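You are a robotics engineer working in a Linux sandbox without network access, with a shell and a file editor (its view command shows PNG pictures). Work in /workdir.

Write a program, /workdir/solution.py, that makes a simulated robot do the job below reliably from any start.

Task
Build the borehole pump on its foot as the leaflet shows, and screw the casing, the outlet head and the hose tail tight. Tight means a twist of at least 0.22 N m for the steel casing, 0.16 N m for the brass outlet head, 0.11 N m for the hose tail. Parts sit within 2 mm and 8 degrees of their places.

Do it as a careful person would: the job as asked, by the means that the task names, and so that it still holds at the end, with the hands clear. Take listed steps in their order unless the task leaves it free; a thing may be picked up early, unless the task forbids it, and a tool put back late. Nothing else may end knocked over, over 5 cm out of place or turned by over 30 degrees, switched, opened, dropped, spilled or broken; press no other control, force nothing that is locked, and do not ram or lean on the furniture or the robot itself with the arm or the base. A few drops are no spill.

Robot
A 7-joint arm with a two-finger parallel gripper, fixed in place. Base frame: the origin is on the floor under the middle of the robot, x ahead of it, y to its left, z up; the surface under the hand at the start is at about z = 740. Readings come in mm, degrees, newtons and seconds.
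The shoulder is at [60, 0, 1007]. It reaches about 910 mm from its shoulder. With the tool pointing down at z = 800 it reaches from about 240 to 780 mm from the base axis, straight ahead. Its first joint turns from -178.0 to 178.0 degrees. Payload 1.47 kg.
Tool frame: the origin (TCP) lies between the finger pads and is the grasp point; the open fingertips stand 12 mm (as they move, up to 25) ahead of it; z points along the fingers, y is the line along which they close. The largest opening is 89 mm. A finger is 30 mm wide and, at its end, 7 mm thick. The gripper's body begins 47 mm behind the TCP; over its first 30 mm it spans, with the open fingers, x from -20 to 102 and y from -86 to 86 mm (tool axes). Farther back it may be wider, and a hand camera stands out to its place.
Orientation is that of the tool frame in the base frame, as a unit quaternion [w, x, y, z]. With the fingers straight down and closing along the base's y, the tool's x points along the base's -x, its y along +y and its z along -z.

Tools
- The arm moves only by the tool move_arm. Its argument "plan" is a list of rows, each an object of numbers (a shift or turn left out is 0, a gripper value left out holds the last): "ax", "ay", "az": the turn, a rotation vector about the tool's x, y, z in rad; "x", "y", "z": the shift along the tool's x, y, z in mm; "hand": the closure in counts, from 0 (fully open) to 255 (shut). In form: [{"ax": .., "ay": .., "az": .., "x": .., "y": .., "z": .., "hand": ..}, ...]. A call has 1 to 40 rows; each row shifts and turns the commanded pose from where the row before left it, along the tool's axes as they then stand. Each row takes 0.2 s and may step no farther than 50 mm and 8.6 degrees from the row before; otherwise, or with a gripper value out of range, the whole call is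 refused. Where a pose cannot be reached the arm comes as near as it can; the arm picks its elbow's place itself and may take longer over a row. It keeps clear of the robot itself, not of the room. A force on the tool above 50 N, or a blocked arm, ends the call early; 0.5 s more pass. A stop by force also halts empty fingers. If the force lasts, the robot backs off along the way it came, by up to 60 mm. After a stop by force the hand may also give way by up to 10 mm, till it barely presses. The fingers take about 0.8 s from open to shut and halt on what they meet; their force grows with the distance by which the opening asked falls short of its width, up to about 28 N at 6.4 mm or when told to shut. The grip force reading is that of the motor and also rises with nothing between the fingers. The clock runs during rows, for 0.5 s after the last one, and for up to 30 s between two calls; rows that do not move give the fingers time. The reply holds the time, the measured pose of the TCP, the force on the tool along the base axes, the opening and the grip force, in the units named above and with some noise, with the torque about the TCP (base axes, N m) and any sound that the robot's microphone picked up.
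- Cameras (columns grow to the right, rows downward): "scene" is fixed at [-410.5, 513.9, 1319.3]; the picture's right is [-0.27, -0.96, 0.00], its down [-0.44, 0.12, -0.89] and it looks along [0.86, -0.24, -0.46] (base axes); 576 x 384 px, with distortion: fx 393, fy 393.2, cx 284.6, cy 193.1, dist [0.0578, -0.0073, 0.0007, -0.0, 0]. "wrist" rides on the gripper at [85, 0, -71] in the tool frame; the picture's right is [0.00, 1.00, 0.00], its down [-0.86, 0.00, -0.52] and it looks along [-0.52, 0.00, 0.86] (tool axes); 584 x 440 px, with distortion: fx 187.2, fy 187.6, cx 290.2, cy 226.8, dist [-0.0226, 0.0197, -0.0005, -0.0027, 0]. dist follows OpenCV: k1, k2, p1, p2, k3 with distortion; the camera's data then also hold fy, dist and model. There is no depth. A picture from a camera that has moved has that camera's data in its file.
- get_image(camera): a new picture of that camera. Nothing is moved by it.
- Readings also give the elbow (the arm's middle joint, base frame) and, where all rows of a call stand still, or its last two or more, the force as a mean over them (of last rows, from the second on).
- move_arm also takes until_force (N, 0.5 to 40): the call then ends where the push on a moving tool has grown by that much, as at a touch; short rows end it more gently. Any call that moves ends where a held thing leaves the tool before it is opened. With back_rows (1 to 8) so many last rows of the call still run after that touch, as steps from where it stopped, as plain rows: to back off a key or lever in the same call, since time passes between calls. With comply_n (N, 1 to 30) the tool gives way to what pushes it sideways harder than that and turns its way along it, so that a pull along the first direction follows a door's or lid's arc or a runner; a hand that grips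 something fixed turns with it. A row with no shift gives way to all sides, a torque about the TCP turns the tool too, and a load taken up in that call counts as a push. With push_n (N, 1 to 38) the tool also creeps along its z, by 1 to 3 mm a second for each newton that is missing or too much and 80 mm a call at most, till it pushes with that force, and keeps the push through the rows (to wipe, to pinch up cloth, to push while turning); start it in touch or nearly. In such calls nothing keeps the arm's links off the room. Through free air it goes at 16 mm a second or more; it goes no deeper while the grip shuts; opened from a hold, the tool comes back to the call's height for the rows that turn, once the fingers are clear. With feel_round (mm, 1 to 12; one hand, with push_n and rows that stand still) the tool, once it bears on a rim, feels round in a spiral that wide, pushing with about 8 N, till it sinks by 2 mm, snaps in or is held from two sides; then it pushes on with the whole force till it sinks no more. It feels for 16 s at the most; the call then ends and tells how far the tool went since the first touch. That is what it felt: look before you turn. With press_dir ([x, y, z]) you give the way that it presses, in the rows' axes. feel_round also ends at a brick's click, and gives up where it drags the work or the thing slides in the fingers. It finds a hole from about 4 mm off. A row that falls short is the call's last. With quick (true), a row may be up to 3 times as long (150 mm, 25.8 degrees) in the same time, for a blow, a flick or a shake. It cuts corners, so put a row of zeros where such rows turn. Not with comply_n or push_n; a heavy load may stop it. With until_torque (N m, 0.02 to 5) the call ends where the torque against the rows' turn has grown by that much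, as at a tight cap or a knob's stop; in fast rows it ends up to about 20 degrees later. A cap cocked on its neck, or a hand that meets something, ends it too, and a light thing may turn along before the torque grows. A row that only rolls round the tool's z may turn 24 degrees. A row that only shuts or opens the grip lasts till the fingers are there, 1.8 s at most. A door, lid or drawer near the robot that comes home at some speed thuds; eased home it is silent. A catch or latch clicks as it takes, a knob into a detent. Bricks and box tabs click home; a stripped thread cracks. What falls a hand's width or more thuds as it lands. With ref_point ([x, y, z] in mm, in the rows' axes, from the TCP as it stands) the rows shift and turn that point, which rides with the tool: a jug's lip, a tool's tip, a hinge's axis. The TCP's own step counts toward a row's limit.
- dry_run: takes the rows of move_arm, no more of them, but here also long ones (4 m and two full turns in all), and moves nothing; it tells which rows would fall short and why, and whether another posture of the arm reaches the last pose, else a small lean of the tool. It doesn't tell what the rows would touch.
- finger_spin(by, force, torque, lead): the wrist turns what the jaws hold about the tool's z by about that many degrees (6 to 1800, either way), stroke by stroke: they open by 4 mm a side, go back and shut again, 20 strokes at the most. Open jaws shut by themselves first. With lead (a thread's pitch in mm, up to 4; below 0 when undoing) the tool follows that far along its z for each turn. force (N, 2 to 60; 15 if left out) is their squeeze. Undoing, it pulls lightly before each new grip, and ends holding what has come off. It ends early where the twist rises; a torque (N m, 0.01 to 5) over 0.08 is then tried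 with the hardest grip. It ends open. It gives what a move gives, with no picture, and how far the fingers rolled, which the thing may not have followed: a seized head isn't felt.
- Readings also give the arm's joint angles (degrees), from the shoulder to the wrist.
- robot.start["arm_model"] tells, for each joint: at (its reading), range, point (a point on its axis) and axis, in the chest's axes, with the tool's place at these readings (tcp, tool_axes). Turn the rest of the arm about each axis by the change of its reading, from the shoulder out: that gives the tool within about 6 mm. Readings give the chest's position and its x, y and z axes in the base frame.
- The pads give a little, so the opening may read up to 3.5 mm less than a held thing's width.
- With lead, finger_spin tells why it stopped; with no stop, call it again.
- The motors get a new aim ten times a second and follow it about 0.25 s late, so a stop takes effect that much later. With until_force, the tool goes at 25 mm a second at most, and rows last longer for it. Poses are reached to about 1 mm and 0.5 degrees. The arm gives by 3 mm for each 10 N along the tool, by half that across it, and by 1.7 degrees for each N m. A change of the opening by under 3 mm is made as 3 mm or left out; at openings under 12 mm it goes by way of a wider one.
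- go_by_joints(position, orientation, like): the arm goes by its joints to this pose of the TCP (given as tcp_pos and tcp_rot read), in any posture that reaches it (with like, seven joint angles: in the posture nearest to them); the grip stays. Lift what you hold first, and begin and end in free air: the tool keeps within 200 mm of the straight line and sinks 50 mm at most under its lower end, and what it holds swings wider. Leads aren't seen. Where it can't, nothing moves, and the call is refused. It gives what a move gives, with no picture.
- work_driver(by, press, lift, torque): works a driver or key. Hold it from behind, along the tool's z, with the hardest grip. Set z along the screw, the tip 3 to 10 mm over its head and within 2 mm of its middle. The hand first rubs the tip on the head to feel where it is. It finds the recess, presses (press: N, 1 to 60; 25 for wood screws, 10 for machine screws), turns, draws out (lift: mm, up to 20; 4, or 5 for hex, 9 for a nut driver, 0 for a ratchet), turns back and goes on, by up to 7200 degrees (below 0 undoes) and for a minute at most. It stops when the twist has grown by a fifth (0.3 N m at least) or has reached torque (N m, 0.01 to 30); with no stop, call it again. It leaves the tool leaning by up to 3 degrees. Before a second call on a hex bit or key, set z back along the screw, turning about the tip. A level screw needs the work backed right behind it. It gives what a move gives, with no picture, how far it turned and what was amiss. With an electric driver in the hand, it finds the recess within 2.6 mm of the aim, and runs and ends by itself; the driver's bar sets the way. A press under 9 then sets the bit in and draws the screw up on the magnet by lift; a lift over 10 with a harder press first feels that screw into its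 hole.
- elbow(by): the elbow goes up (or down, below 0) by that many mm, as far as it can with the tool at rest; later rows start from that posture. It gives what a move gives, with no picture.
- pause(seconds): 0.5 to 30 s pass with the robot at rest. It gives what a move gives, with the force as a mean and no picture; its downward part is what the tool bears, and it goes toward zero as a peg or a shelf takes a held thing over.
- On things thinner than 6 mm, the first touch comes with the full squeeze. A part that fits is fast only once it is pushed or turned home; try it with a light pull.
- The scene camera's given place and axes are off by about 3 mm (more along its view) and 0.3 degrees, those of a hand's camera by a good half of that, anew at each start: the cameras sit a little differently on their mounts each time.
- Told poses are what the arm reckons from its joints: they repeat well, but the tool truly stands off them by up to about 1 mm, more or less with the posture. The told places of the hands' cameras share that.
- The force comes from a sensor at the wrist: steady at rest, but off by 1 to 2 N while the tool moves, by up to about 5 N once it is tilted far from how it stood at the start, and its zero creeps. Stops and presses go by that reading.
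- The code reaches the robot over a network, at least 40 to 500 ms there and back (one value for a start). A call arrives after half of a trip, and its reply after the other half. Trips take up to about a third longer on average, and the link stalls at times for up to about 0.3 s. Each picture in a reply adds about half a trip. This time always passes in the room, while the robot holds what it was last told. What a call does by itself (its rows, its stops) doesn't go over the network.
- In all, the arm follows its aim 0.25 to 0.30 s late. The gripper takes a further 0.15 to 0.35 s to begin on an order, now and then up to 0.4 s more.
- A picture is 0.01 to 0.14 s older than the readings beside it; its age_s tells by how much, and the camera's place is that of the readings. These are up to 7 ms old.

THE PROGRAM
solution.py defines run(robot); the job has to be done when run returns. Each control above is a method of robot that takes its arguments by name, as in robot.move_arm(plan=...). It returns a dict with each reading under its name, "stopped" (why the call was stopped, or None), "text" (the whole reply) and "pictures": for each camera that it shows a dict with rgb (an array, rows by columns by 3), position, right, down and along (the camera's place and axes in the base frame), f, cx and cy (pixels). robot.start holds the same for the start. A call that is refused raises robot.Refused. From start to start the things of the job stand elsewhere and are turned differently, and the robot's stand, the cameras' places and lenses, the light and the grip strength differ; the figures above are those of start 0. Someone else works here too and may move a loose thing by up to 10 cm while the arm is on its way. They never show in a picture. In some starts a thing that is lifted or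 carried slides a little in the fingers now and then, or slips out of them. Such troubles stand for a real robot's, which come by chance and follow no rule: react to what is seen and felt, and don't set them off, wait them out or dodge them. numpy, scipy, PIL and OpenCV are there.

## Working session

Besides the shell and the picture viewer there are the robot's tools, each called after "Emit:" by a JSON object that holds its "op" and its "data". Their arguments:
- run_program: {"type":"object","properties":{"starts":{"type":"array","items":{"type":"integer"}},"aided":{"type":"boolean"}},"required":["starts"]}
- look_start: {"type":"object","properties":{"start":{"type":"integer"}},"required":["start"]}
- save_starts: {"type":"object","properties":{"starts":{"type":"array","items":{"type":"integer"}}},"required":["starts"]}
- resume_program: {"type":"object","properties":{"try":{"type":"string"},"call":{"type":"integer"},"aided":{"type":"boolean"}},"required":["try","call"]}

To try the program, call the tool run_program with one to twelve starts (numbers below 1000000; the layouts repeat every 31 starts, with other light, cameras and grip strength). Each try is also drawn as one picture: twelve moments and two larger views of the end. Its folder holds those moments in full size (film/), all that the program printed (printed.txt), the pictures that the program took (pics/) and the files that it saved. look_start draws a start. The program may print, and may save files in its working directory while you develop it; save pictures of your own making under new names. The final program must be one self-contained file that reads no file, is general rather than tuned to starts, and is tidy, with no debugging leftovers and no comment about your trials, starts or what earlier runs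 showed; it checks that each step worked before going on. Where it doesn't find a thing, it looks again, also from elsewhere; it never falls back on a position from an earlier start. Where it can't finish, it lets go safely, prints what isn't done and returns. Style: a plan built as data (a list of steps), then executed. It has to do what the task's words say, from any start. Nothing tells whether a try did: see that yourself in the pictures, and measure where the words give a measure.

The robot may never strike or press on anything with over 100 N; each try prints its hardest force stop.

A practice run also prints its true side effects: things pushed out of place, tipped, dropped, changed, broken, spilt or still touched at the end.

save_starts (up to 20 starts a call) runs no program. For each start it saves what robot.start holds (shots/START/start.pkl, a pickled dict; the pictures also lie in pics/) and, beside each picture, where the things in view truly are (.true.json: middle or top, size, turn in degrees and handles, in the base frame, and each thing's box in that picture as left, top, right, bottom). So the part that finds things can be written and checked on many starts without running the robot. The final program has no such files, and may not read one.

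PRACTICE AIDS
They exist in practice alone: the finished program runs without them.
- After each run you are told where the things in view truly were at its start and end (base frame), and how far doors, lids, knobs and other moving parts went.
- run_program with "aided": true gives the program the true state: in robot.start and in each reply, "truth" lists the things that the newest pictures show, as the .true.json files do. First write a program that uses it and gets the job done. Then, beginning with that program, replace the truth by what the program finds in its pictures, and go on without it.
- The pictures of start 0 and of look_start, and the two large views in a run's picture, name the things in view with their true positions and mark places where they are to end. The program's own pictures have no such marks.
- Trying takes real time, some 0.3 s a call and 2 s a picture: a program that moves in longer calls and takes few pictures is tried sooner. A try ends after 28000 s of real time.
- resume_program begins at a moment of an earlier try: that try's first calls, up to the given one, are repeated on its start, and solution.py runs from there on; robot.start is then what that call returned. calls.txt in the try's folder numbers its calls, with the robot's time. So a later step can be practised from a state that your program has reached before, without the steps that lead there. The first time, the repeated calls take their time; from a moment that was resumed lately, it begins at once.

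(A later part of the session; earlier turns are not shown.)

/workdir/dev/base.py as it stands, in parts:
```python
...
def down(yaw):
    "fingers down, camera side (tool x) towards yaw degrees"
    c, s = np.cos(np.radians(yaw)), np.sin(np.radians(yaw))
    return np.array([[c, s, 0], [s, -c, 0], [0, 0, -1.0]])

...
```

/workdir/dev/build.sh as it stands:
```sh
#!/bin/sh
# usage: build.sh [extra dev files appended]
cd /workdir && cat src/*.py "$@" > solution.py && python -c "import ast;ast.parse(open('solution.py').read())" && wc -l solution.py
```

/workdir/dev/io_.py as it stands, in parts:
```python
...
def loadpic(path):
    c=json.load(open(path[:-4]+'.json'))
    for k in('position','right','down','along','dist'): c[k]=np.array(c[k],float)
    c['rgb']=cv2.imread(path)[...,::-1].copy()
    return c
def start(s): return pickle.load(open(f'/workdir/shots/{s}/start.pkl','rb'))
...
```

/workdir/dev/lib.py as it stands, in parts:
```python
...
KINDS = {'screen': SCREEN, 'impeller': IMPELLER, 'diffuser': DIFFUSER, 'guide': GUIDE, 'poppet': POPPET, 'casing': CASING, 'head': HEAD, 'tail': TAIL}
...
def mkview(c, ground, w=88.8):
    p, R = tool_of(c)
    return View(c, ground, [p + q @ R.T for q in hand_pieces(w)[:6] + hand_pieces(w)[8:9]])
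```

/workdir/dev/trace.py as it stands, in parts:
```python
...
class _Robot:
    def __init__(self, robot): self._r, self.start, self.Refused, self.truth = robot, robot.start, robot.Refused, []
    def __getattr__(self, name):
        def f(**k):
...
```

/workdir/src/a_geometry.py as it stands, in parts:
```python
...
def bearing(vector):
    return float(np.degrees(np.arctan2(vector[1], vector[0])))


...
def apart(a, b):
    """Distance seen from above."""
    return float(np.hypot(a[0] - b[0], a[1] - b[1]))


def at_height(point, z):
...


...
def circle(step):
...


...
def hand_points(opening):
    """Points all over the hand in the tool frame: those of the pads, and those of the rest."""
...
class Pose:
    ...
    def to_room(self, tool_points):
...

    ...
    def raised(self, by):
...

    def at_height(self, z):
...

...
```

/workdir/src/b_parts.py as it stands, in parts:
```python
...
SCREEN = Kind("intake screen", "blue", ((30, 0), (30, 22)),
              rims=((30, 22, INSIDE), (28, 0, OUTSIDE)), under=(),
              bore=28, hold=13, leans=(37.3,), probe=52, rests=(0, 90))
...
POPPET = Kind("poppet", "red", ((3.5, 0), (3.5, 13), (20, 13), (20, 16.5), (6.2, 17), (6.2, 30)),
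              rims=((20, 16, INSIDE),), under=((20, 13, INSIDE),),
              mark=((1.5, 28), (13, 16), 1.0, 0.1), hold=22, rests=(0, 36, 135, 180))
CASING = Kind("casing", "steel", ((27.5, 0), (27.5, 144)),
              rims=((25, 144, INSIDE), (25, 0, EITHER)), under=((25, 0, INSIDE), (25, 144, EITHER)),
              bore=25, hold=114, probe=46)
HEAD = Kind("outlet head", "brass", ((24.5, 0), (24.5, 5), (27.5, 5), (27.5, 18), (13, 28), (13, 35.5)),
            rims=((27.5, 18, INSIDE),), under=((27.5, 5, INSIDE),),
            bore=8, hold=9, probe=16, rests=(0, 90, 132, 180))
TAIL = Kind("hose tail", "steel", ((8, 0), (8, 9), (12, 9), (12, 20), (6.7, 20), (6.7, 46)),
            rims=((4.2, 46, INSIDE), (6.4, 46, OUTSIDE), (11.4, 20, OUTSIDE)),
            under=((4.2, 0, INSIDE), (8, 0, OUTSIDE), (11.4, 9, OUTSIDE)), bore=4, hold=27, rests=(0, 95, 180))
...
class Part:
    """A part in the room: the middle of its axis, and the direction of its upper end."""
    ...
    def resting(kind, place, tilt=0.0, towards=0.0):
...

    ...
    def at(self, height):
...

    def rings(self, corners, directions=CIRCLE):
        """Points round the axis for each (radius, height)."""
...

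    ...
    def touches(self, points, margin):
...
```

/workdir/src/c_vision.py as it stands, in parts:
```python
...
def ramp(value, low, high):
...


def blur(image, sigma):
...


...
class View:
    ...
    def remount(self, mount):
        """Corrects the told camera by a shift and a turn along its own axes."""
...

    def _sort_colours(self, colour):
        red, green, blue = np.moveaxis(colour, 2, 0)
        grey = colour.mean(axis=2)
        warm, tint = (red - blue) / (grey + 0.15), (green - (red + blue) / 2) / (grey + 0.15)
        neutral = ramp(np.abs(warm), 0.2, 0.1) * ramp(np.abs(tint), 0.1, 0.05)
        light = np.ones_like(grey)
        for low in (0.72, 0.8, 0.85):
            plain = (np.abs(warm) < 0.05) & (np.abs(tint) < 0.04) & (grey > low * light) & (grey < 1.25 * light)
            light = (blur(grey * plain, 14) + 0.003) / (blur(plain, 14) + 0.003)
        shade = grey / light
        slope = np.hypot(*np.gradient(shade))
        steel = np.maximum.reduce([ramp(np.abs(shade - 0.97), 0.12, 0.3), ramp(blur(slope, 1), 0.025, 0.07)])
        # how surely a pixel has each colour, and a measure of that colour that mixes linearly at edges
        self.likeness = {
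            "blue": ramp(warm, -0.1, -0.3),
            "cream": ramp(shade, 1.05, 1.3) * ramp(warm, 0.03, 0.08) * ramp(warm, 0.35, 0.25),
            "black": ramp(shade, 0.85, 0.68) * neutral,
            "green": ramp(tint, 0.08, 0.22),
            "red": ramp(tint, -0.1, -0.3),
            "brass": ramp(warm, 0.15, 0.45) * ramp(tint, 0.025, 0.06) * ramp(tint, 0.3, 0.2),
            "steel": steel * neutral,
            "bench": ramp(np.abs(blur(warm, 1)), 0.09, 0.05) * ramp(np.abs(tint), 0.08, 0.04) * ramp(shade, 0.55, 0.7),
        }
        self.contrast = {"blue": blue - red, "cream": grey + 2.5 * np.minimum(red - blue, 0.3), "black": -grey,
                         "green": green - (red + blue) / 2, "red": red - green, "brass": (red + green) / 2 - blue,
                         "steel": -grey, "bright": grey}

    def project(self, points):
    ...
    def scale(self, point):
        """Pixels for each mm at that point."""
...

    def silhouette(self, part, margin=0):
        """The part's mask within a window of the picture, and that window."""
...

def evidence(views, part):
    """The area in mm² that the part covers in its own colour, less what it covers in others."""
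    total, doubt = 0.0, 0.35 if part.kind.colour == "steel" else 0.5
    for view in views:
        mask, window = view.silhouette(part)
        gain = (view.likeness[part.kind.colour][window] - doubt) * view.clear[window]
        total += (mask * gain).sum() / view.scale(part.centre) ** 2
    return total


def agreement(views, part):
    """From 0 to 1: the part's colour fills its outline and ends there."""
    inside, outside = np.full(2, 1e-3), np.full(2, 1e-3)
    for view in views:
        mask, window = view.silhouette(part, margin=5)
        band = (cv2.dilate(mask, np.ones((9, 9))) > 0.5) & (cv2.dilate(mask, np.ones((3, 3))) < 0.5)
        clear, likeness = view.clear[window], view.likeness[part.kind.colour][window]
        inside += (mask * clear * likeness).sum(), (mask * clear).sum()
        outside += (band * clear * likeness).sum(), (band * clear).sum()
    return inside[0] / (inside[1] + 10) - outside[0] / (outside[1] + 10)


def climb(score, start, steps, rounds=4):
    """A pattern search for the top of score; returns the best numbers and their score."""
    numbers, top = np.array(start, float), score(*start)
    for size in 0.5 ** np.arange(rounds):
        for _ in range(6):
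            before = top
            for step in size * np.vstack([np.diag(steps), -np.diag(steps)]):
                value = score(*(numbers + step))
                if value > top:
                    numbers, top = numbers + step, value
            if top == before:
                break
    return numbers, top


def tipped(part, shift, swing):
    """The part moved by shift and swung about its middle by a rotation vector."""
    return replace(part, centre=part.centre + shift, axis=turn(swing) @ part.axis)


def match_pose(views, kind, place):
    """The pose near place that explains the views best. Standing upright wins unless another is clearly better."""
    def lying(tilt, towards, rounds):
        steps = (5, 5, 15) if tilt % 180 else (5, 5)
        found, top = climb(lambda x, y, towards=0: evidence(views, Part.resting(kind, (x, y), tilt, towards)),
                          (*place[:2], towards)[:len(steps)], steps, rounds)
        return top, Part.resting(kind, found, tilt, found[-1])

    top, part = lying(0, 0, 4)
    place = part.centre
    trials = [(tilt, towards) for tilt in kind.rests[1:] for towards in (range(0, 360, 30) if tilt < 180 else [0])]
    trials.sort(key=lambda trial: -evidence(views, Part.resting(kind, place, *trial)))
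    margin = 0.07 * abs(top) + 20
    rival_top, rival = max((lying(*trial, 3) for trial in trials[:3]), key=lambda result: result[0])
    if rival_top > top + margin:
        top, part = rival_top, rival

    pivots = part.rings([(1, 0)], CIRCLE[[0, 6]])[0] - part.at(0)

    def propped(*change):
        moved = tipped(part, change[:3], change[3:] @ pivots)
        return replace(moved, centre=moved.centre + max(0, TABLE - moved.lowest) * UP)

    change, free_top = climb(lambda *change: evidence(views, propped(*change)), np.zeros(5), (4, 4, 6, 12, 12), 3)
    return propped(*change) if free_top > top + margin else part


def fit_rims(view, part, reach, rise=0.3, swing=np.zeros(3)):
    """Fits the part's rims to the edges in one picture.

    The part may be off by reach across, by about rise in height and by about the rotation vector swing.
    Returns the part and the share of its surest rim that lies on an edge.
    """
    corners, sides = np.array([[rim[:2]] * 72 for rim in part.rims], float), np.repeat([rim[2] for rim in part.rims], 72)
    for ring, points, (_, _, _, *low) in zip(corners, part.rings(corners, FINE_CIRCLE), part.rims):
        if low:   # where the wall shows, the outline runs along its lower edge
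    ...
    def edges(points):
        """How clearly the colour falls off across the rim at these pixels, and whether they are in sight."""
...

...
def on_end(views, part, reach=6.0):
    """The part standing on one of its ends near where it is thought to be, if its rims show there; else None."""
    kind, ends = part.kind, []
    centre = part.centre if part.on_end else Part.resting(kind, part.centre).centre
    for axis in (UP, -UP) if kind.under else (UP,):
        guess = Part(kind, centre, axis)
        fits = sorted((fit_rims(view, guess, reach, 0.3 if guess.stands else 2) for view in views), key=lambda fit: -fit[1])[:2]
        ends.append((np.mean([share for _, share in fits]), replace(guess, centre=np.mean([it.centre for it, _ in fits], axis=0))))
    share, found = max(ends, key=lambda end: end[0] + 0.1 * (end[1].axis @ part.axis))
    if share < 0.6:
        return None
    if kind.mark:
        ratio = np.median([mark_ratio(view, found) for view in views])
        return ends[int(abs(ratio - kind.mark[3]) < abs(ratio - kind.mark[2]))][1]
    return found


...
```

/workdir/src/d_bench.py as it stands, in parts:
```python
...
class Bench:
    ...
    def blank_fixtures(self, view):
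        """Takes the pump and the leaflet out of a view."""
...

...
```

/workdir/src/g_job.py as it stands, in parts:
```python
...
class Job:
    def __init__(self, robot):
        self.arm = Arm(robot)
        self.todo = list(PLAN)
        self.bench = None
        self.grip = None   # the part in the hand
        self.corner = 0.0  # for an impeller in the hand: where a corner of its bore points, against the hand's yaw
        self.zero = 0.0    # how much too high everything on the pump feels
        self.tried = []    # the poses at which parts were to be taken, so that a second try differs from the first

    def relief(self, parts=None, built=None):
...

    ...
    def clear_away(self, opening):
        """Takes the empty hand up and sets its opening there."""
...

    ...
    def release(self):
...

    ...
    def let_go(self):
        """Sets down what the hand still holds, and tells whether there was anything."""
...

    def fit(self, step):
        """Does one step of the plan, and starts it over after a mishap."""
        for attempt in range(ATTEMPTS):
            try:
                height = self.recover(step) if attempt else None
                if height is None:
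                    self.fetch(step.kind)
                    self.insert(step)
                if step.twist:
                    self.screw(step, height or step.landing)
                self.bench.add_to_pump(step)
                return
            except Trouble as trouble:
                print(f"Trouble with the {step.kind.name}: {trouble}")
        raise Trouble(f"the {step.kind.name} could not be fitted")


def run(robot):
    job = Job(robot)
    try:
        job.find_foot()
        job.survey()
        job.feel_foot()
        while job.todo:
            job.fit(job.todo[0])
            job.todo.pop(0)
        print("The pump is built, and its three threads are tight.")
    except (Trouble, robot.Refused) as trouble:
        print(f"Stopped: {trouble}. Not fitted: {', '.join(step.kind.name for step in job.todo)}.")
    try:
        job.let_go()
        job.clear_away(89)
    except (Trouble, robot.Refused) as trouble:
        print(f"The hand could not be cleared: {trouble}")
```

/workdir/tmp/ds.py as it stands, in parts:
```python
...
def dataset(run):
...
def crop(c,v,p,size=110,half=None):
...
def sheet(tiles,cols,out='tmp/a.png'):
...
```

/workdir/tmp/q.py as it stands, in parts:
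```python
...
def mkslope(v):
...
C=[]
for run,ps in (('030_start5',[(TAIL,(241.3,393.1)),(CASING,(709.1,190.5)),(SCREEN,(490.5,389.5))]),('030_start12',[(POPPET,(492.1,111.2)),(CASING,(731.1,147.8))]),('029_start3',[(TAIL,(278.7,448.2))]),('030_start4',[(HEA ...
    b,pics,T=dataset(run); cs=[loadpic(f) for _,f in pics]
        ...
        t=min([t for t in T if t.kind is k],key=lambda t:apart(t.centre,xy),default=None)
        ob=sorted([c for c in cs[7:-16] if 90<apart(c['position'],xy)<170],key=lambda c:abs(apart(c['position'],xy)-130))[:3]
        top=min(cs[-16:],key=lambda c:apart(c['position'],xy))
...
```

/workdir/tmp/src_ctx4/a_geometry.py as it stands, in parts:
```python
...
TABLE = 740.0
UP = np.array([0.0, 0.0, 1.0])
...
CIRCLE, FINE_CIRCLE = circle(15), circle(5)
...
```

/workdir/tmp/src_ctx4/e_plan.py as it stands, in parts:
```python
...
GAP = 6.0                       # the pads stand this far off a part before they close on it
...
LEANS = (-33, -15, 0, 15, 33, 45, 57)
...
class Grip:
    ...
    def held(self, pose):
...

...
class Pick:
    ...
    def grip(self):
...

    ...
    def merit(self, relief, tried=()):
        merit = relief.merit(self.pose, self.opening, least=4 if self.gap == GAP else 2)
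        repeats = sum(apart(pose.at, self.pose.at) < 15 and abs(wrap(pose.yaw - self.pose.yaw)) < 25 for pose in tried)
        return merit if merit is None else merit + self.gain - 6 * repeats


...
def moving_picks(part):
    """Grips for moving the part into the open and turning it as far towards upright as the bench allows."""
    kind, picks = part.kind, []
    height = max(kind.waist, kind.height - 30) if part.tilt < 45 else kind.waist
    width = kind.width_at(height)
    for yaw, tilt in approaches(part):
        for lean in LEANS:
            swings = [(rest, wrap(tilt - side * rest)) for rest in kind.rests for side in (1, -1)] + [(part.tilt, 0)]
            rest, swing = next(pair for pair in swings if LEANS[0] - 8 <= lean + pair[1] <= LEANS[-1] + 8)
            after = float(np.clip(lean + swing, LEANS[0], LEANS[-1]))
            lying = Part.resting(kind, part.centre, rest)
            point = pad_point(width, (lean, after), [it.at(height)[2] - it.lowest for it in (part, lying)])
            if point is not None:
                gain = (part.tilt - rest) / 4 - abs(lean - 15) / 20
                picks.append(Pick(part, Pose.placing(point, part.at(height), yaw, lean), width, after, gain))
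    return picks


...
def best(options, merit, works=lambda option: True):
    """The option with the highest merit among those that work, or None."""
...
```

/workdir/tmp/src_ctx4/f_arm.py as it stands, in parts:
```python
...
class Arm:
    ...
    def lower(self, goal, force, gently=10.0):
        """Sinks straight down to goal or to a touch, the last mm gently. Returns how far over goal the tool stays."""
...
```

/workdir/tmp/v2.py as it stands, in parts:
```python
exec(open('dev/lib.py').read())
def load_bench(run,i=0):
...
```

```bash
cd /workdir && cat > tmp/q2.py <<'E'
src=open('tmp/q.py').read(); exec(src[:src.index('C=[]')])
tiles=[]
def draw(c,v,p,size=200,im=None):
    im=crop(c if im is None else {'rgb':np.uint8(255*np.dstack([im]*3))},v,p,size); x,y=v.project(p.centre); h=(max(p.kind.radius,p.kind.height/2)*1.35+4)*v.scale(p.centre)
    for q in v.project(p.rings(p.kind.outline,CIRCLE)).reshape(-1,2): cv2.circle(im,tuple(np.int32((q-(x,y))*size/(2*h)+size/2)),1,(0,0,255),-1)
    return im
for run,k,xy,W in (('030_start4',HEAD,(653.4,81.9),0),('030_start12',CASING,(735,148),6)):
    b,pics,T=dataset(run); cs=[loadpic(f) for _,f in pics]
    ob=sorted([c for c in cs[7:-16] if 90<apart(c['position'],xy)<170],key=lambda c:abs(apart(c['position'],xy)-130))[:3]
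    top=min(cs[-16:],key=lambda c:apart(c['position'],xy))
    vs=[mkview(c,b.ground).remount(b.mount) for c in ob+[top]]
    for v in vs: mkslope(v); b.blank_fixtures(v)
    p=match_pose(vs,k,at_height(xy,750)+(4,-3,0))
    tiles+=[draw(c,v,p) for c,v in zip(ob+[top],vs)]+[draw(c,v,p,im=v.likeness[k.colour]*v.clear) for c,v in zip(ob+[top],vs)]
sheet(tiles,4)
E
python tmp/q2.py
```

```text
(no output)
```

View /workdir/tmp/a.png

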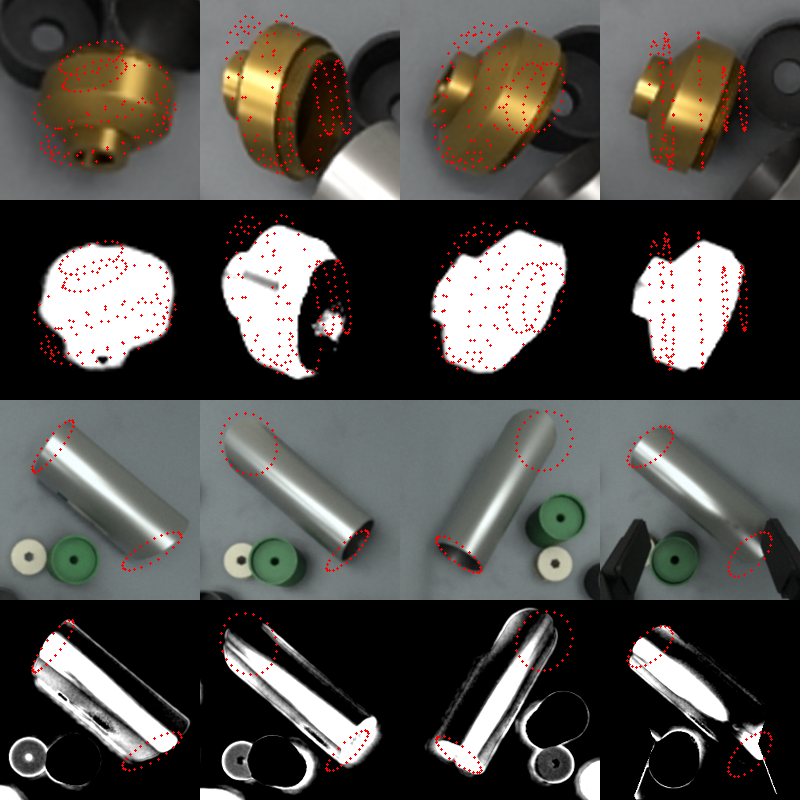

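```bash
cd /workdir && python - <<'E'
def sub(f,a,b):
    s=open(f).read(); assert s.count(a)==1,(f,a,s.count(a)); open(f,'w').write(s.replace(a,b))
f='src/c_vision.py'
s=open(f).read()
a=s.index('def evidence('); b=s.index('def agreement(')
s=s[:a]+'''def evidence(views, part):
    """The area in mm² that the part covers in its own colour, less what it covers in others.

    Steel mirrors the bench, so for it the edges along its outline count too.
    """
    total, steel = 0.0, part.kind.colour == "steel"
    for view in views:
        (mask, window), scale = view.silhouette(part, margin=1), view.scale(part.centre)
        gain = mask * (view.likeness[part.kind.colour][window] - (0.35 if steel else 0.5))
        if steel and min(mask.shape) > 1:
            gain += 8 * scale * np.abs(np.sum(np.dstack(np.gradient(mask)) * view.edges[window], axis=2))
        total += (gain * view.clear[window]).sum() / scale ** 2
    return total


'''+s[b:]
a=s.index('def climb('); b=s.index('def tipped(')
s=s[:a]+'''def climb(score, start, spread, tries):
    """A random search for the top of score that narrows as it goes; returns the best numbers and their score."""
    numbers, top = np.array(start, float), score(*start)
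    for step in np.random.default_rng(0).normal(0, spread, (tries, len(spread))) * np.geomspace(1, 0.07, tries)[:, None]:
        if (value := score(*(numbers + step))) > top:
            numbers, top = numbers + step, value
    return numbers, top


'''+s[b:]
a=s.index('def match_pose('); b=s.index('def fit_rims(')
s=s[:a]+'''def match_pose(views, kind, place):
    """The pose near place that explains the views best. Standing upright wins unless another is clearly better."""
    def lying(place, tilt, towards, tries):
        reach = 5 + kind.height / 15
        found, top = climb(lambda x, y, towards: evidence(views, Part.resting(kind, (x, y), tilt, towards)),
                           (*place[:2], towards), (reach, reach, 15), tries)
        return top, Part.resting(kind, found, tilt, found[2])

    top, part = lying(place, 0, 0, 90)
    place, margin = part.centre, 0.07 * abs(top) + 20
    trials = [(tilt, towards) for tilt in kind.rests[1:] for towards in (range(0, 360, 30) if tilt < 180 else [0])]
    trials.sort(key=lambda trial: -evidence(views, Part.resting(kind, place, *trial)))
    rivals = sorted((lying(place, *trial, 50) for trial in trials[:6]), key=lambda rival: -rival[0])
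    if rivals[0][0] > top + margin:
        top, part = max((lying(it.centre, it.tilt, bearing(it.axis), 400) for _, it in rivals[:3]), key=lambda rival: rival[0])

    pivots = part.rings([(1, 0)], CIRCLE[[0, 6]])[0] - part.at(0)

    def propped(*change):
        moved = tipped(part, change[:3], change[3:] @ pivots)
        return replace(moved, centre=moved.centre + max(0, TABLE - moved.lowest) * UP)

    change, free_top = climb(lambda *change: evidence(views, propped(*change)), np.zeros(5), (3, 3, 6, 12, 12), 200)
    return propped(*change) if free_top > top + margin else part


'''+s[b:]
open(f,'w').write(s)
sub(f,'''        steel = np.maximum.reduce([ramp(np.abs(shade - 0.97), 0.12, 0.3), ramp(blur(slope, 1), 0.025, 0.07)])
''','''        steel = np.maximum(ramp(np.abs(shade - 0.97), 0.12, 0.3), ramp(blur(slope, 1), 0.025, 0.07))
        self.edges = np.dstack(np.gradient(blur(np.log(grey + 0.1), 0.6)))
        self.edges /= np.maximum(np.linalg.norm(self.edges, axis=2, keepdims=True), 0.05)
''')
sub(f,'''ramp(warm, 0.15, 0.45) * ramp(tint, 0.025, 0.06) * ramp(tint, 0.3, 0.2)''','''ramp(warm, 0.15, 0.45) * ramp(tint + 0.15 * ramp(shade, 0.4, 0.25), 0.025, 0.06) * ramp(tint, 0.3, 0.2)''')
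sub(f,'''    if share < 0.6:
        return None
''','''    if max(share for share, _ in ends) < (0.5 if part.on_end else 0.6):
        return None
''')
sub(f,'''    share, found = max(ends, key=lambda end: end[0] + 0.1 * (end[1].axis @ part.axis))
''','''    _, found = max(ends, key=lambda end: end[0] + 0.1 * (end[1].axis @ part.axis))
''')
E
cat > tmp/q.py <<'E'
exec(open('tmp/ds.py').read())
for run,ps in (('030_start5',[(TAIL,(241.3,393.1)),(CASING,(709.1,190.5)),(SCREEN,(490.5,389.5))]),('030_start12',[(POPPET,(492.1,111.2)),(CASING,(731.1,147.8))]),('029_start3',[(TAIL,(278.7,448.2))]),('030_start4',[(HEAD,(653.4,81.9)),(TAIL,(574.8,71.7)),(POPPET,(572.4,267.5))])):
    b,pics,T=dataset(run); cs=[loadpic(f) for _,f in pics]
    for k,xy in ps:
        t=min([t for t in T if t.kind is k],key=lambda t:apart(t.centre,xy),default=None)
        ob=sorted([c for c in cs[7:-16] if 90<apart(c['position'],xy)<170],key=lambda c:abs(apart(c['position'],xy)-130))[:3]
        top=min(cs[-16:],key=lambda c:apart(c['position'],xy))
        vs=[mkview(c,b.ground).remount(b.mount) for c in ob+[top]]
        for v in vs: b.blank_fixtures(v)
        print(k.name,len(ob),'true',t and (t.centre,round(t.tilt),round(bearing(t.axis))))
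        for n in (3,4):
          out=[]; t0=time.time()
          for d in ((4,-3,0),(-6,2,0),(0,8,0)):
            p=match_pose(vs[:n-4 or None] or vs,k,at_height(xy,750)+d); out.append('%s t%.0f/%.0f a%.2f'%(p.centre,p.tilt,bearing(p.axis),agreement(vs,p)))
          print('   ',n,' | '.join(out),'%.1fs'%((time.time()-t0)/3))
E
python tmp/q.py
```

```text
hose tail 3 true (array([242., 395., 751.]), 90, -42)
    3 [243.  394.  751.7] t95/-42 a0.67 | [242.8 394.1 751.7] t95/-42 a0.67 | [242.7 394.1 751.7] t95/-42 a0.68 1.5s
    4 [242.  394.5 751.7] t95/-43 a0.69 | [242.1 394.5 751.7] t95/-42 a0.68 | [242.  394.5 751.7] t95/-42 a0.69 1.9s
casing 3 true (array([710., 193., 768.]), 90, -83)
    3 [710.1 193.2 767.5] t90/-83 a0.34 | [710.  192.4 767.3] t90/-83 a0.35 | [709.9 192.5 767.3] t90/97 a0.34 4.2s
    4 [709.7 192.5 767.4] t90/-83 a0.35 | [709.8 192.7 767.3] t90/97 a0.35 | [709.8 192.6 767.3] t90/97 a0.35 7.4s
intake screen 3 true (array([491., 390., 757.]), 12, -156)
    3 [490.2 389.  756.7] t12/-110 a0.93 | [490.3 389.2 756.8] t12/-114 a0.93 | [490.2 389.2 756.8] t12/-114 a0.93 0.3s
    4 [490.1 389.2 757. ] t12/-113 a0.93 | [490.2 389.  757. ] t12/-113 a0.93 | [490.  389.1 756.8] t12/-111 a0.93 0.6s
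poppet 3 true (array([492., 111., 754.]), 35, 105)
    3 [492.5 112.  754.2] t36/-102 a0.90 | [492.5 111.9 754.2] t36/-102 a0.90 | [492.4 112.  754.2] t36/-102 a0.90 1.0s
    4 [492.5 111.4 754.2] t36/-103 a0.90 | [492.7 111.4 754.2] t36/-104 a0.90 | [492.6 111.4 754.2] t36/-104 a0.90 1.5s
casing 3 true (array([735., 148., 767.]), 90, 112)
    3 [733.9 148.2 767.5] t90/112 a0.40 | [733.5 147.8 767.5] t90/112 a0.40 | [734.1 147.2 767.5] t90/-68 a0.40 5.1s
    4 [734.1 147.5 767.5] t90/112 a0.40 | [734.  148.2 767.5] t90/-68 a0.40 | [734.1 148.2 767.5] t90/-68 a0.40 7.4s
hose tail 3 true (array([280., 450., 751.]), 99, -54)
    3 [279.7 449.3 751.7] t95/119 a0.58 | [280.4 450.  751.7] t95/117 a0.56 | [280.3 450.1 751.7] t95/118 a0.56 1.4s
    4 [279.6 449.5 751.7] t95/120 a0.58 | [279.6 449.5 751.7] t95/120 a0.58 | [279.6 449.5 751.7] t95/120 a0.58 1.9s
outlet head 3 true None
    3 [651.4  84.4 757.8] t180/6 a0.70 | [651.1  85.1 757.8] t180/6 a0.70 | [650.3  85.4 761.5] t132/118 a0.75 1.4s
    4 [649.9  86.2 761.5] t132/113 a0.76 | [649.9  86.2 761.5] t132/116 a0.76 | [650.2  86.4 761.5] t132/113 a0.76 1.8s
hose tail 3 true None
    3 [575.8  72.3 751.7] t95/83 a0.60 | [575.8  72.5 751.7] t95/82 a0.59 | [575.3  72.3 751.7] t95/82 a0.60 1.6s
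    4 [575.3  72.2 751.7] t95/82 a0.60 | [575.3  72.1 751.7] t95/82 a0.60 | [575.6  72.2 751.7] t95/83 a0.60 2.2s
poppet 3 true None
    3 [572.8 267.5 755.2] t135/-167 a0.81 | [572.9 267.3 755.2] t135/-168 a0.81 | [572.9 267.6 755.2] t135/-168 a0.81 1.0s
    4 [572.8 267.6 755.2] t135/-167 a0.81 | [573.  267.7 755.2] t135/-168 a0.82 | [572.8 267.6 755.2] t135/-167 a0.81 1.4s
```

```bash
cd /workdir && cat > tmp/q2.py <<'E'
exec(open('tmp/ds.py').read())
tiles=[]
def draw(c,v,p,size=200,im=None):
    im=crop(c if im is None else {'rgb':np.uint8(255*np.dstack([im]*3))},v,p,size); x,y=v.project(p.centre); h=(max(p.kind.radius,p.kind.height/2)*1.35+4)*v.scale(p.centre)
    for q in v.project(p.rings(p.kind.outline,CIRCLE)).reshape(-1,2): cv2.circle(im,tuple(np.int32((q-(x,y))*size/(2*h)+size/2)),1,(0,0,255),-1)
    return im
for run,k,xy,W in (('030_start4',HEAD,(653.4,81.9),0),):
    b,pics,T=dataset(run); cs=[loadpic(f) for _,f in pics]
    ob=sorted([c for c in cs[7:-16] if 90<apart(c['position'],xy)<170],key=lambda c:abs(apart(c['position'],xy)-130))[:3]
    top=min(cs[-16:],key=lambda c:apart(c['position'],xy))
    vs=[mkview(c,b.ground).remount(b.mount) for c in ob+[top]]
    for v in vs: b.blank_fixtures(v)
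    for t in (90,100,110,132):
        f,e=climb(lambda x,y,w:evidence(vs,Part.resting(k,(x,y),t,w)),(*xy,120),(6,6,15),400); print(t,f,e); p=Part.resting(k,f,t,f[2])
        if t in (90,132): tiles+=[draw(c,v,p) for c,v in zip(ob+[top],vs)]
    tiles+=[draw(c,v,p,im=v.likeness[k.colour]*v.clear) for c,v in zip(ob+[top],vs)]
sheet(tiles,4)
E
python tmp/q2.py
```

```text
90 [647.3  87.5 124.5] 3791.9902596616034
100 [648.   87.2 125.6] 3663.903364241621
110 [648.7  86.6 118.1] 3358.312066394389
132 [650.   86.3 114.4] 3331.8979779429133
```

View /workdir/tmp/a.png

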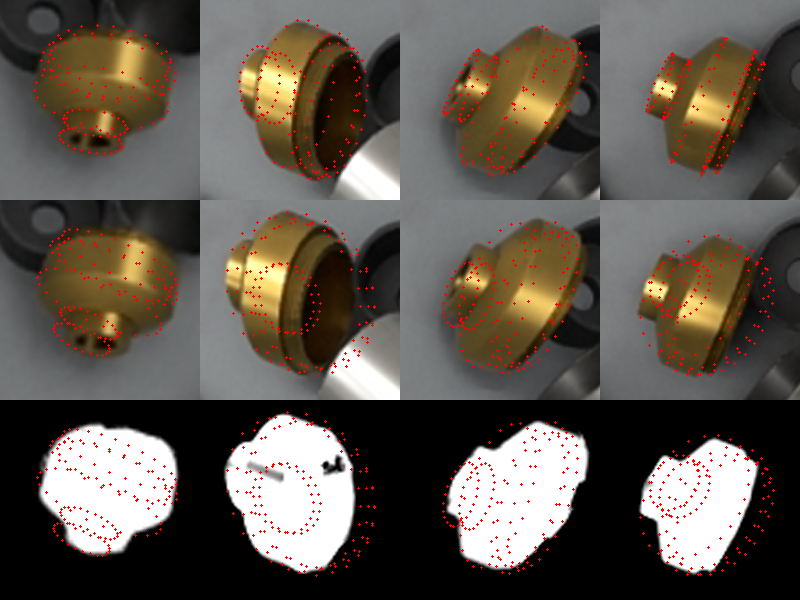

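```bash
cd /workdir && python - <<'E'
def sub(f,a,b):
    s=open(f).read(); assert s.count(a)==1,(f,a,s.count(a)); open(f,'w').write(s.replace(a,b))
sub('src/c_vision.py','''    place, margin = part.centre, 0.07 * abs(top) + 20
    trials = [(tilt, towards) for tilt in kind.rests[1:] for towards in (range(0, 360, 30) if tilt < 180 else [0])]
    trials.sort(key=lambda trial: -evidence(views, Part.resting(kind, place, *trial)))
    rivals = sorted((lying(place, *trial, 50) for trial in trials[:6]), key=lambda rival: -rival[0])
    if rivals[0][0] > top + margin:
        top, part = max((lying(it.centre, it.tilt, bearing(it.axis), 400) for _, it in rivals[:3]), key=lambda rival: rival[0])
''','''    margin = 0.07 * abs(top) + 20
    rivals = [lying(part.centre, tilt, towards, 40) for tilt in kind.rests[1:]
              for towards in (range(0, 360, 45) if tilt < 180 else [0])]
    rivals = [lying(rival.centre, rival.tilt, bearing(rival.axis), 300)
              for score, rival in sorted(rivals, key=lambda rival: -rival[0])[:3] if score > top - margin]
    if rivals and max(score for score, _ in rivals) > top + margin:
        top, part = max(rivals, key=lambda rival: rival[0])
''')
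E
python tmp/q.py | grep -v "^    4"; (python tmp/ex.py 029_start3 030_start5 > tmp/e1.txt 2>&1 &) ; python tmp/ex.py 030_start12 030_start4 > tmp/e2.txt 2>&1; sleep 5; cat tmp/e1.txt tmp/e2.txt | grep -v "d[0-2]\.. a[0-9] \|a180 <<<<< true.*t180\|t0/0 NOTRUTH"
```

```text
hose tail 3 true (array([242., 395., 751.]), 90, -42)
    3 [242.6 394.1 751.7] t95/-43 a0.68 | [242.7 394.  751.7] t95/-42 a0.68 | [242.7 394.3 751.7] t95/-42 a0.67 1.8s
casing 3 true (array([710., 193., 768.]), 90, -83)
    3 [710.1 192.5 767.5] t90/-84 a0.34 | [709.9 192.7 767.3] t90/-83 a0.35 | [710.  192.9 767.5] t90/-84 a0.34 4.3s
intake screen 3 true (array([491., 390., 757.]), 12, -156)
    3 [490.2 389.  756.7] t12/-110 a0.93 | [490.3 389.2 756.8] t12/-114 a0.93 | [490.2 389.2 756.8] t12/-114 a0.93 0.5s
poppet 3 true (array([492., 111., 754.]), 35, 105)
    3 [492.6 112.  754.2] t36/-102 a0.90 | [492.5 111.8 754.2] t36/-103 a0.90 | [492.4 112.  754.2] t36/-102 a0.90 1.2s
casing 3 true (array([735., 148., 767.]), 90, 112)
    3 [733.7 147.8 767.3] t90/-68 a0.40 | [734.  148.  767.4] t90/112 a0.40 | [733.3 148.3 767.5] t90/112 a0.40 4.7s
hose tail 3 true (array([280., 450., 751.]), 99, -54)
    3 [280.4 450.  751.7] t95/117 a0.56 | [280.4 450.  751.7] t95/118 a0.56 | [279.5 449.5 751.7] t95/120 a0.58 1.3s
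outlet head 3 true None
    3 [647.3  87.8 767.5] t90/126 a0.92 | [647.4  87.9 767.5] t90/125 a0.92 | [647.2  87.6 767.5] t90/125 a0.93 1.2s
hose tail 3 true None
    3 [575.5  72.4 751.7] t95/83 a0.60 | [575.5  72.4 751.7] t95/83 a0.60 | [575.5  72.3 751.7] t95/83 a0.60 1.3s
poppet 3 true None
    3 [572.7 267.4 755.2] t135/-167 a0.81 | [573.  267.6 755.2] t135/-167 a0.81 | [572.8 267.2 755.2] t135/-168 a0.81 0.9s
===== 029_start3
stock 16 10s
  S tail[282.4 447.7 751.7] t95/118 d3.4 a164 <<<<< true tail[280. 450. 751.] t99/-54
  E tail[282.4 447.7 751.7] t95/118 -> tail[278.  448.  751.7] t95/127 d2.9 a166 <<<<< true tail[280. 450. 751.] t99/-54 2s
  C tail[278.  448.  751.7] t95/127 -> tail[278.  448.  751.7] t95/127 d2.9 a166 <<<<< true tail[280. 450. 751.] t99/-54
===== 030_start5
stock 16 17s
  S tail[245.6 393.8 751.7] t95/-41 d3.9 a5 <<<<< true tail[242. 395. 751.] t90/-42
  skip casing [493.4 244.4 812. ]
===== 030_start12
stock 16 13s
  S poppet[493.5 111.3 754.2] t36/-105 d1.5 a68 <<<<< true poppet[492. 111. 754.] t35/105
  S tail[653.  139.5 751.7] t95/-26 d87.4 a147 <<<<< true tail[581.  91. 762.] t113/137
  E poppet[493.5 111.3 754.2] t36/-105 -> poppet[492.1 111.2 754.2] t36/-97 d0.3 a69 <<<<< true poppet[492. 111. 754.] t35/105 1s
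  skip hose tail [315.1 280.4 752. ]
  E diffuser[585.1  90.4 751. ] t0/0 -> diffuser[581.7  88.5 751. ] t180/-180 d3.4 a0  0s
  C poppet[492.1 111.2 754.2] t36/-97 -> poppet[492.1 111.2 754.2] t36/-97 d0.3 a69 <<<<< true poppet[492. 111. 754.] t35/105
  C diffuser[581.7  88.5 751. ] t180/-180 -> None NONE
===== 030_start4
stock 16 17s
  E poppet[572.4 268.1 756.4] t129/-168 -> poppet[572.7 267.5 755.2] t135/-164 NOTRUTH 1s
  E head[648.7  88.1 767.5] t90/122 -> head[647.2  87.9 767.5] t90/125 NOTRUTH 2s
  E tail[578.   72.2 751.7] t95/82 -> tail[575.6  72.3 751.7] t95/83 NOTRUTH 2s
  skip casing [584.7 284.5 812. ]
  E diffuser[696.  70. 751.] t0/0 -> diffuser[694.7  70.8 751. ] t180/-180 NOTRUTH 0s
  E diffuser[618.9 289.2 751. ] t0/0 -> diffuser[618.4 289.4 751.1] t180/-180 NOTRUTH 0s
```

```bash
cd /workdir && python - <<'E'
def sub(f,a,b):
    s=open(f).read(); assert s.count(a)==1,(f,a,s.count(a)); open(f,'w').write(s.replace(a,b))
sub('src/e_plan.py','''    height = max(kind.waist, kind.height - 30) if part.tilt < 45 else kind.waist
''','''    height = max(kind.waist, kind.height - 30) if part.tilt < 45 else min(kind.waist, 30) if part.tilt > 135 else kind.waist
''')
sub('src/e_plan.py','''        merit = relief.merit(self.pose, self.opening, least=4 if self.gap == GAP else 2)
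''','''        if self.part.touches(self.pose.to_room(hand_points(round(self.opening))[1]), 1):
            return None
        merit = relief.merit(self.pose, self.opening, least=4 if self.gap == GAP else 2)
''')
sub('src/g_job.py','''    def fit(self, step):''','''    def finish(self):
        """Leaves the hand empty and clear of the work. A part with nowhere to go is put straight down."""
        try:
            self.let_go()
        except Trouble:
            if self.grip:
                self.arm.lower(self.arm.pose.raised(TABLE - self.grip.held(self.arm.pose).lowest), force=3)
                self.release()
        self.clear_away(89)

    def fit(self, step):''')
sub('src/g_job.py','''        job.let_go()
        job.clear_away(89)
''','''        job.finish()
''')
sub('dev/trace.py','''    def __init__(self, robot): self._r, self.start, self.Refused, self.truth = robot, robot.start, robot.Refused, []
''','''    def __init__(self, robot):
        self._r, self.start, self.Refused, self.truth = robot, dict(robot.start), robot.Refused, []
        if len(self.start.get('pictures') or {}) < 2:
            print('resumed', 'arm_model' in self.start)
            self.start['pictures'] = {c: robot.get_image(camera=c)['pictures'][c] for c in ('scene', 'wrist')}
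''')
E
cat > tmp/q.py <<'E'
exec(open('dev/lib.py').read())
for k in KINDS.values():
    for t in k.rests:
        p=Part.resting(k,(550,100),t,40); out=[]
        for f in (fitting_picks,moving_picks):
            ps=f(p); ok=[q for q in ps if not p.touches(q.pose.to_room(hand_points(round(q.opening))[1]),1)]
            out.append('%d/%d'%(len(ok),len(ps)))
        b=max(ok,key=lambda q:q.gain,default=None)
        print(k.name,t,out,b and (b.pose.lean,b.lean_after,round(b.grip.held(replace(b.pose,lean=b.lean_after)).tilt),b.grip.centre))
E
python tmp/q.py; tail -3 runs/030_start5/calls.txt | cut -c1-200; dev/build.sh dev/trace.py
```

```text
intake screen 0 ['29/29', '203/203'] (15, 15.0, 0, array([-3. , -0. , 14.8]))
intake screen 90 ['0/0', '42/42'] (57, -33.0, 0, array([ 7. , -0. , 15.8]))
impeller 0 ['58/58', '203/203'] (15, 15.0, 0, array([-9., -0., 22.]))
impeller 90 ['0/0', '39/39'] (-33, 57.0, 0, array([-12.,  -0.,  23.]))
impeller 180 ['0/0', '174/174'] (57, -33.0, 90, array([-12.,  -0.,  23.]))
diffuser 0 ['58/58', '203/203'] (15, 15.0, 0, array([-4.6, -0. , 16.3]))
diffuser 90 ['0/0', '42/42'] (57, -33.0, 0, array([ 7.2, -0. , 17.5]))
diffuser 180 ['0/0', '203/203'] (57, -33.0, 90, array([-8.3,  0. , 17.6]))
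shaft guide 0 ['58/58', '203/203'] (15, 15.0, 0, array([ 0. ,  0. , 14.8]))
shaft guide 90 ['0/0', '42/42'] (57, -33.0, 0, array([ 4. , -0. , 14.8]))
shaft guide 180 ['0/0', '203/203'] (57, -33.0, 90, array([-5. ,  0. , 14.8]))
poppet 0 ['58/58', '203/203'] (15, 15.0, 0, array([ 0.1, -0. , 15.6]))
poppet 36 ['6/6', '42/42'] (15, 51.0, 0, array([-4.8,  0. , 16.7]))
poppet 135 ['0/0', '42/42'] (15, 15.0, 135, array([ 0.1, -0. , 16.1]))
poppet 180 ['0/0', '203/203'] (15, 57.0, 138, array([-5.1, -0. , 16.1]))
casing 0 ['58/58', '203/203'] (15, 15.0, 0, array([-10.9,  -0. ,  54.4]))
casing 90 ['0/0', '30/42'] (-33, 57.0, 0, array([ 0. ,  0. , 13.8]))
casing 180 ['0/0', '203/203'] (57, -33.0, 90, array([-35.2,   0. ,  36.7]))
outlet head 0 ['58/58', '203/203'] (15, 15.0, 0, array([-3.4,  0. ,  8.8]))
outlet head 90 ['0/0', '42/42'] (57, -33.0, 0, array([ 2.6,  0. , 11.6]))
outlet head 132 ['0/0', '42/42'] (15, 57.0, 90, array([ 3.4,  0. , 19. ]))
outlet head 180 ['0/0', '203/203'] (57, -33.0, 90, array([-5.2,  0. , 17.2]))
hose tail 0 ['58/58', '203/203'] (15, 15.0, 0, array([ 1.8, -0. , 10.2]))
hose tail 95 ['0/0', '42/42'] (57, -33.0, 5, array([-9.2,  0. , 16.2]))
hose tail 180 ['0/0', '203/203'] (45, -33.0, 102, array([-0. ,  0. , 24.9]))
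490 848.5 s get_image
491 850.8 s move_arm
492 851.7 s move_arm
1681 solution.py
```

```bash
cd /workdir && python - <<'E'
def sub(f,a,b):
    s=open(f).read(); assert s.count(a)==1,(f,a,s.count(a)); open(f,'w').write(s.replace(a,b))
sub('src/e_plan.py','LEANS[0] - 8 <= lean + pair[1] <= LEANS[-1] + 8)','LEANS[0] - 12 <= lean + pair[1] <= LEANS[-1] + 12)')
sub('src/e_plan.py','gain = (part.tilt - rest) / 4 - abs(lean - 15) / 20','gain = (part.tilt - rest - abs(lean + swing - after)) / 4 - abs(lean - 15) / 20')
E
python tmp/q.py | grep -v " 0 \["; dev/build.sh dev/trace.py
```

```text
intake screen 90 ['0/0', '42/42'] (57, -33.0, 0, array([ 7. , -0. , 15.8]))
impeller 90 ['0/0', '39/39'] (-33, 57.0, 0, array([-12.,  -0.,  23.]))
impeller 180 ['0/0', '174/174'] (57, -33.0, 90, array([-12.,  -0.,  23.]))
diffuser 90 ['0/0', '42/42'] (57, -33.0, 0, array([ 7.2, -0. , 17.5]))
diffuser 180 ['0/0', '203/203'] (57, -33.0, 90, array([-8.3,  0. , 17.6]))
shaft guide 90 ['0/0', '42/42'] (57, -33.0, 0, array([ 4. , -0. , 14.8]))
shaft guide 180 ['0/0', '203/203'] (57, -33.0, 90, array([-5. ,  0. , 14.8]))
poppet 36 ['6/6', '42/42'] (15, 51.0, 0, array([-4.8,  0. , 16.7]))
poppet 135 ['0/0', '42/42'] (57, -33.0, 45, array([-2.2,  0. , 20.8]))
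poppet 180 ['0/0', '203/203'] (0, 45.0, 135, array([-5. ,  0. , 16.1]))
casing 90 ['0/0', '30/42'] (-33, 57.0, 0, array([ 0. ,  0. , 13.8]))
casing 180 ['0/0', '203/203'] (57, -33.0, 90, array([-35.2,   0. ,  36.7]))
outlet head 90 ['0/0', '42/42'] (57, -33.0, 0, array([ 2.6,  0. , 11.6]))
outlet head 132 ['0/0', '42/42'] (15, 57.0, 90, array([ 3.4,  0. , 19. ]))
outlet head 180 ['0/0', '203/203'] (57, -33.0, 90, array([-5.2,  0. , 17.2]))
hose tail 95 ['0/0', '42/42'] (57, -33.0, 5, array([-9.2,  0. , 16.2]))
hose tail 180 ['0/0', '203/203'] (57, -28.0, 95, array([-2.1,  0. , 23.5]))
1681 solution.py
```

Emit:
{"op": "resume_program", "data": {"try": "030_start5", "call": 492, "aided": true}}

```text
start 5: the program ran to its end; ended at 2388 s after 839 calls; force stops 0; side effects: none; picture: runs/031_start5/film.png
truly, at the start (base frame, mm): blue intake screen middle [460.0, 422.0, 751.0], turned -64.0 degrees; cream impeller middle [633.0, 212.0, 746.0], turned 151.0 degrees; black diffuser middle [642.0, 105.0, 751.0], turned 133.0 degrees; cream impeller middle [574.0, 375.0, 746.0], turned 108.0 degrees; black diffuser middle [639.0, -84.0, 751.0], turned -4.0 degrees; cream impeller middle [378.0, 317.0, 746.0], turned -6.0 degrees; black diffuser middle [412.0, 157.0, 751.0], turned -163.0 degrees; cream impeller middle [606.0, 303.0, 746.0], turned -5.0 degrees; black diffuser middle [694.0, -9.0, 751.0], turned 118.0 degrees; cream impeller middle [296.0, 461.0, 746.0], turned 108.0 degrees; black diffuser middle [455.0, 228.0, 751.0], turned 53.0 degrees; green shaft guide middle [765.0, 32.0, 755.0], turned 20.0 degrees; red poppet middle [314.0, 372.0, 755.0], turned 69.0 degrees; steel casing middle [710.0, 168.0, 812.0], turned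 87.0 degrees; brass outlet head middle [553.0, 78.0, 758.0], turned -140.0 degrees; hose tail middle [517.0, 183.0, 763.0], turned 142.0 degrees
truly, at the end (base frame, mm): blue intake screen middle [516.0, 290.0, 779.0], turned 24.0 degrees; cream impeller middle [417.0, 211.0, 760.0], turned -141.0 degrees; black diffuser middle [685.0, 29.0, 751.0], turned -43.0 degrees; black diffuser middle [517.0, 290.0, 834.0], turned 36.0 degrees; black diffuser middle [516.0, 291.0, 853.0], turned -164.0 degrees; black diffuser middle [516.0, 291.0, 872.0], turned 45.0 degrees; black diffuser middle [516.0, 290.0, 815.0], turned 56.0 degrees; green shaft guide middle [656.0, 67.0, 755.0], turned -21.0 degrees; red poppet middle [382.0, 375.0, 755.0], turned 109.0 degrees; steel casing middle [710.0, 193.0, 768.0], turned 7.0 degrees; brass outlet head middle [598.0, 83.0, 758.0], turned -147.0 degrees; hose tail middle [242.0, 395.0, 751.0], turned 48.0 degrees; small drilled block middle [371.0, 491.0, 751.0], turned -45.0 degrees; polishing kit tray middle [117.0, 675.0, 757.0], turned -45.0 degrees
resumed True
Trouble with the impeller: no impeller is in sight
Trouble with the impeller: no impeller is in sight
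Trouble with the impeller: no impeller is in sight
Trouble with the impeller: no impeller is in sight
Trouble with the impeller: no impeller is in sight
Trouble with the impeller: no impeller is in sight
Stopped: the impeller could not be fitted. Not fitted: impeller, diffuser, shaft guide, poppet, casing, outlet head, hose tail.
calls 837 real 831 s
```

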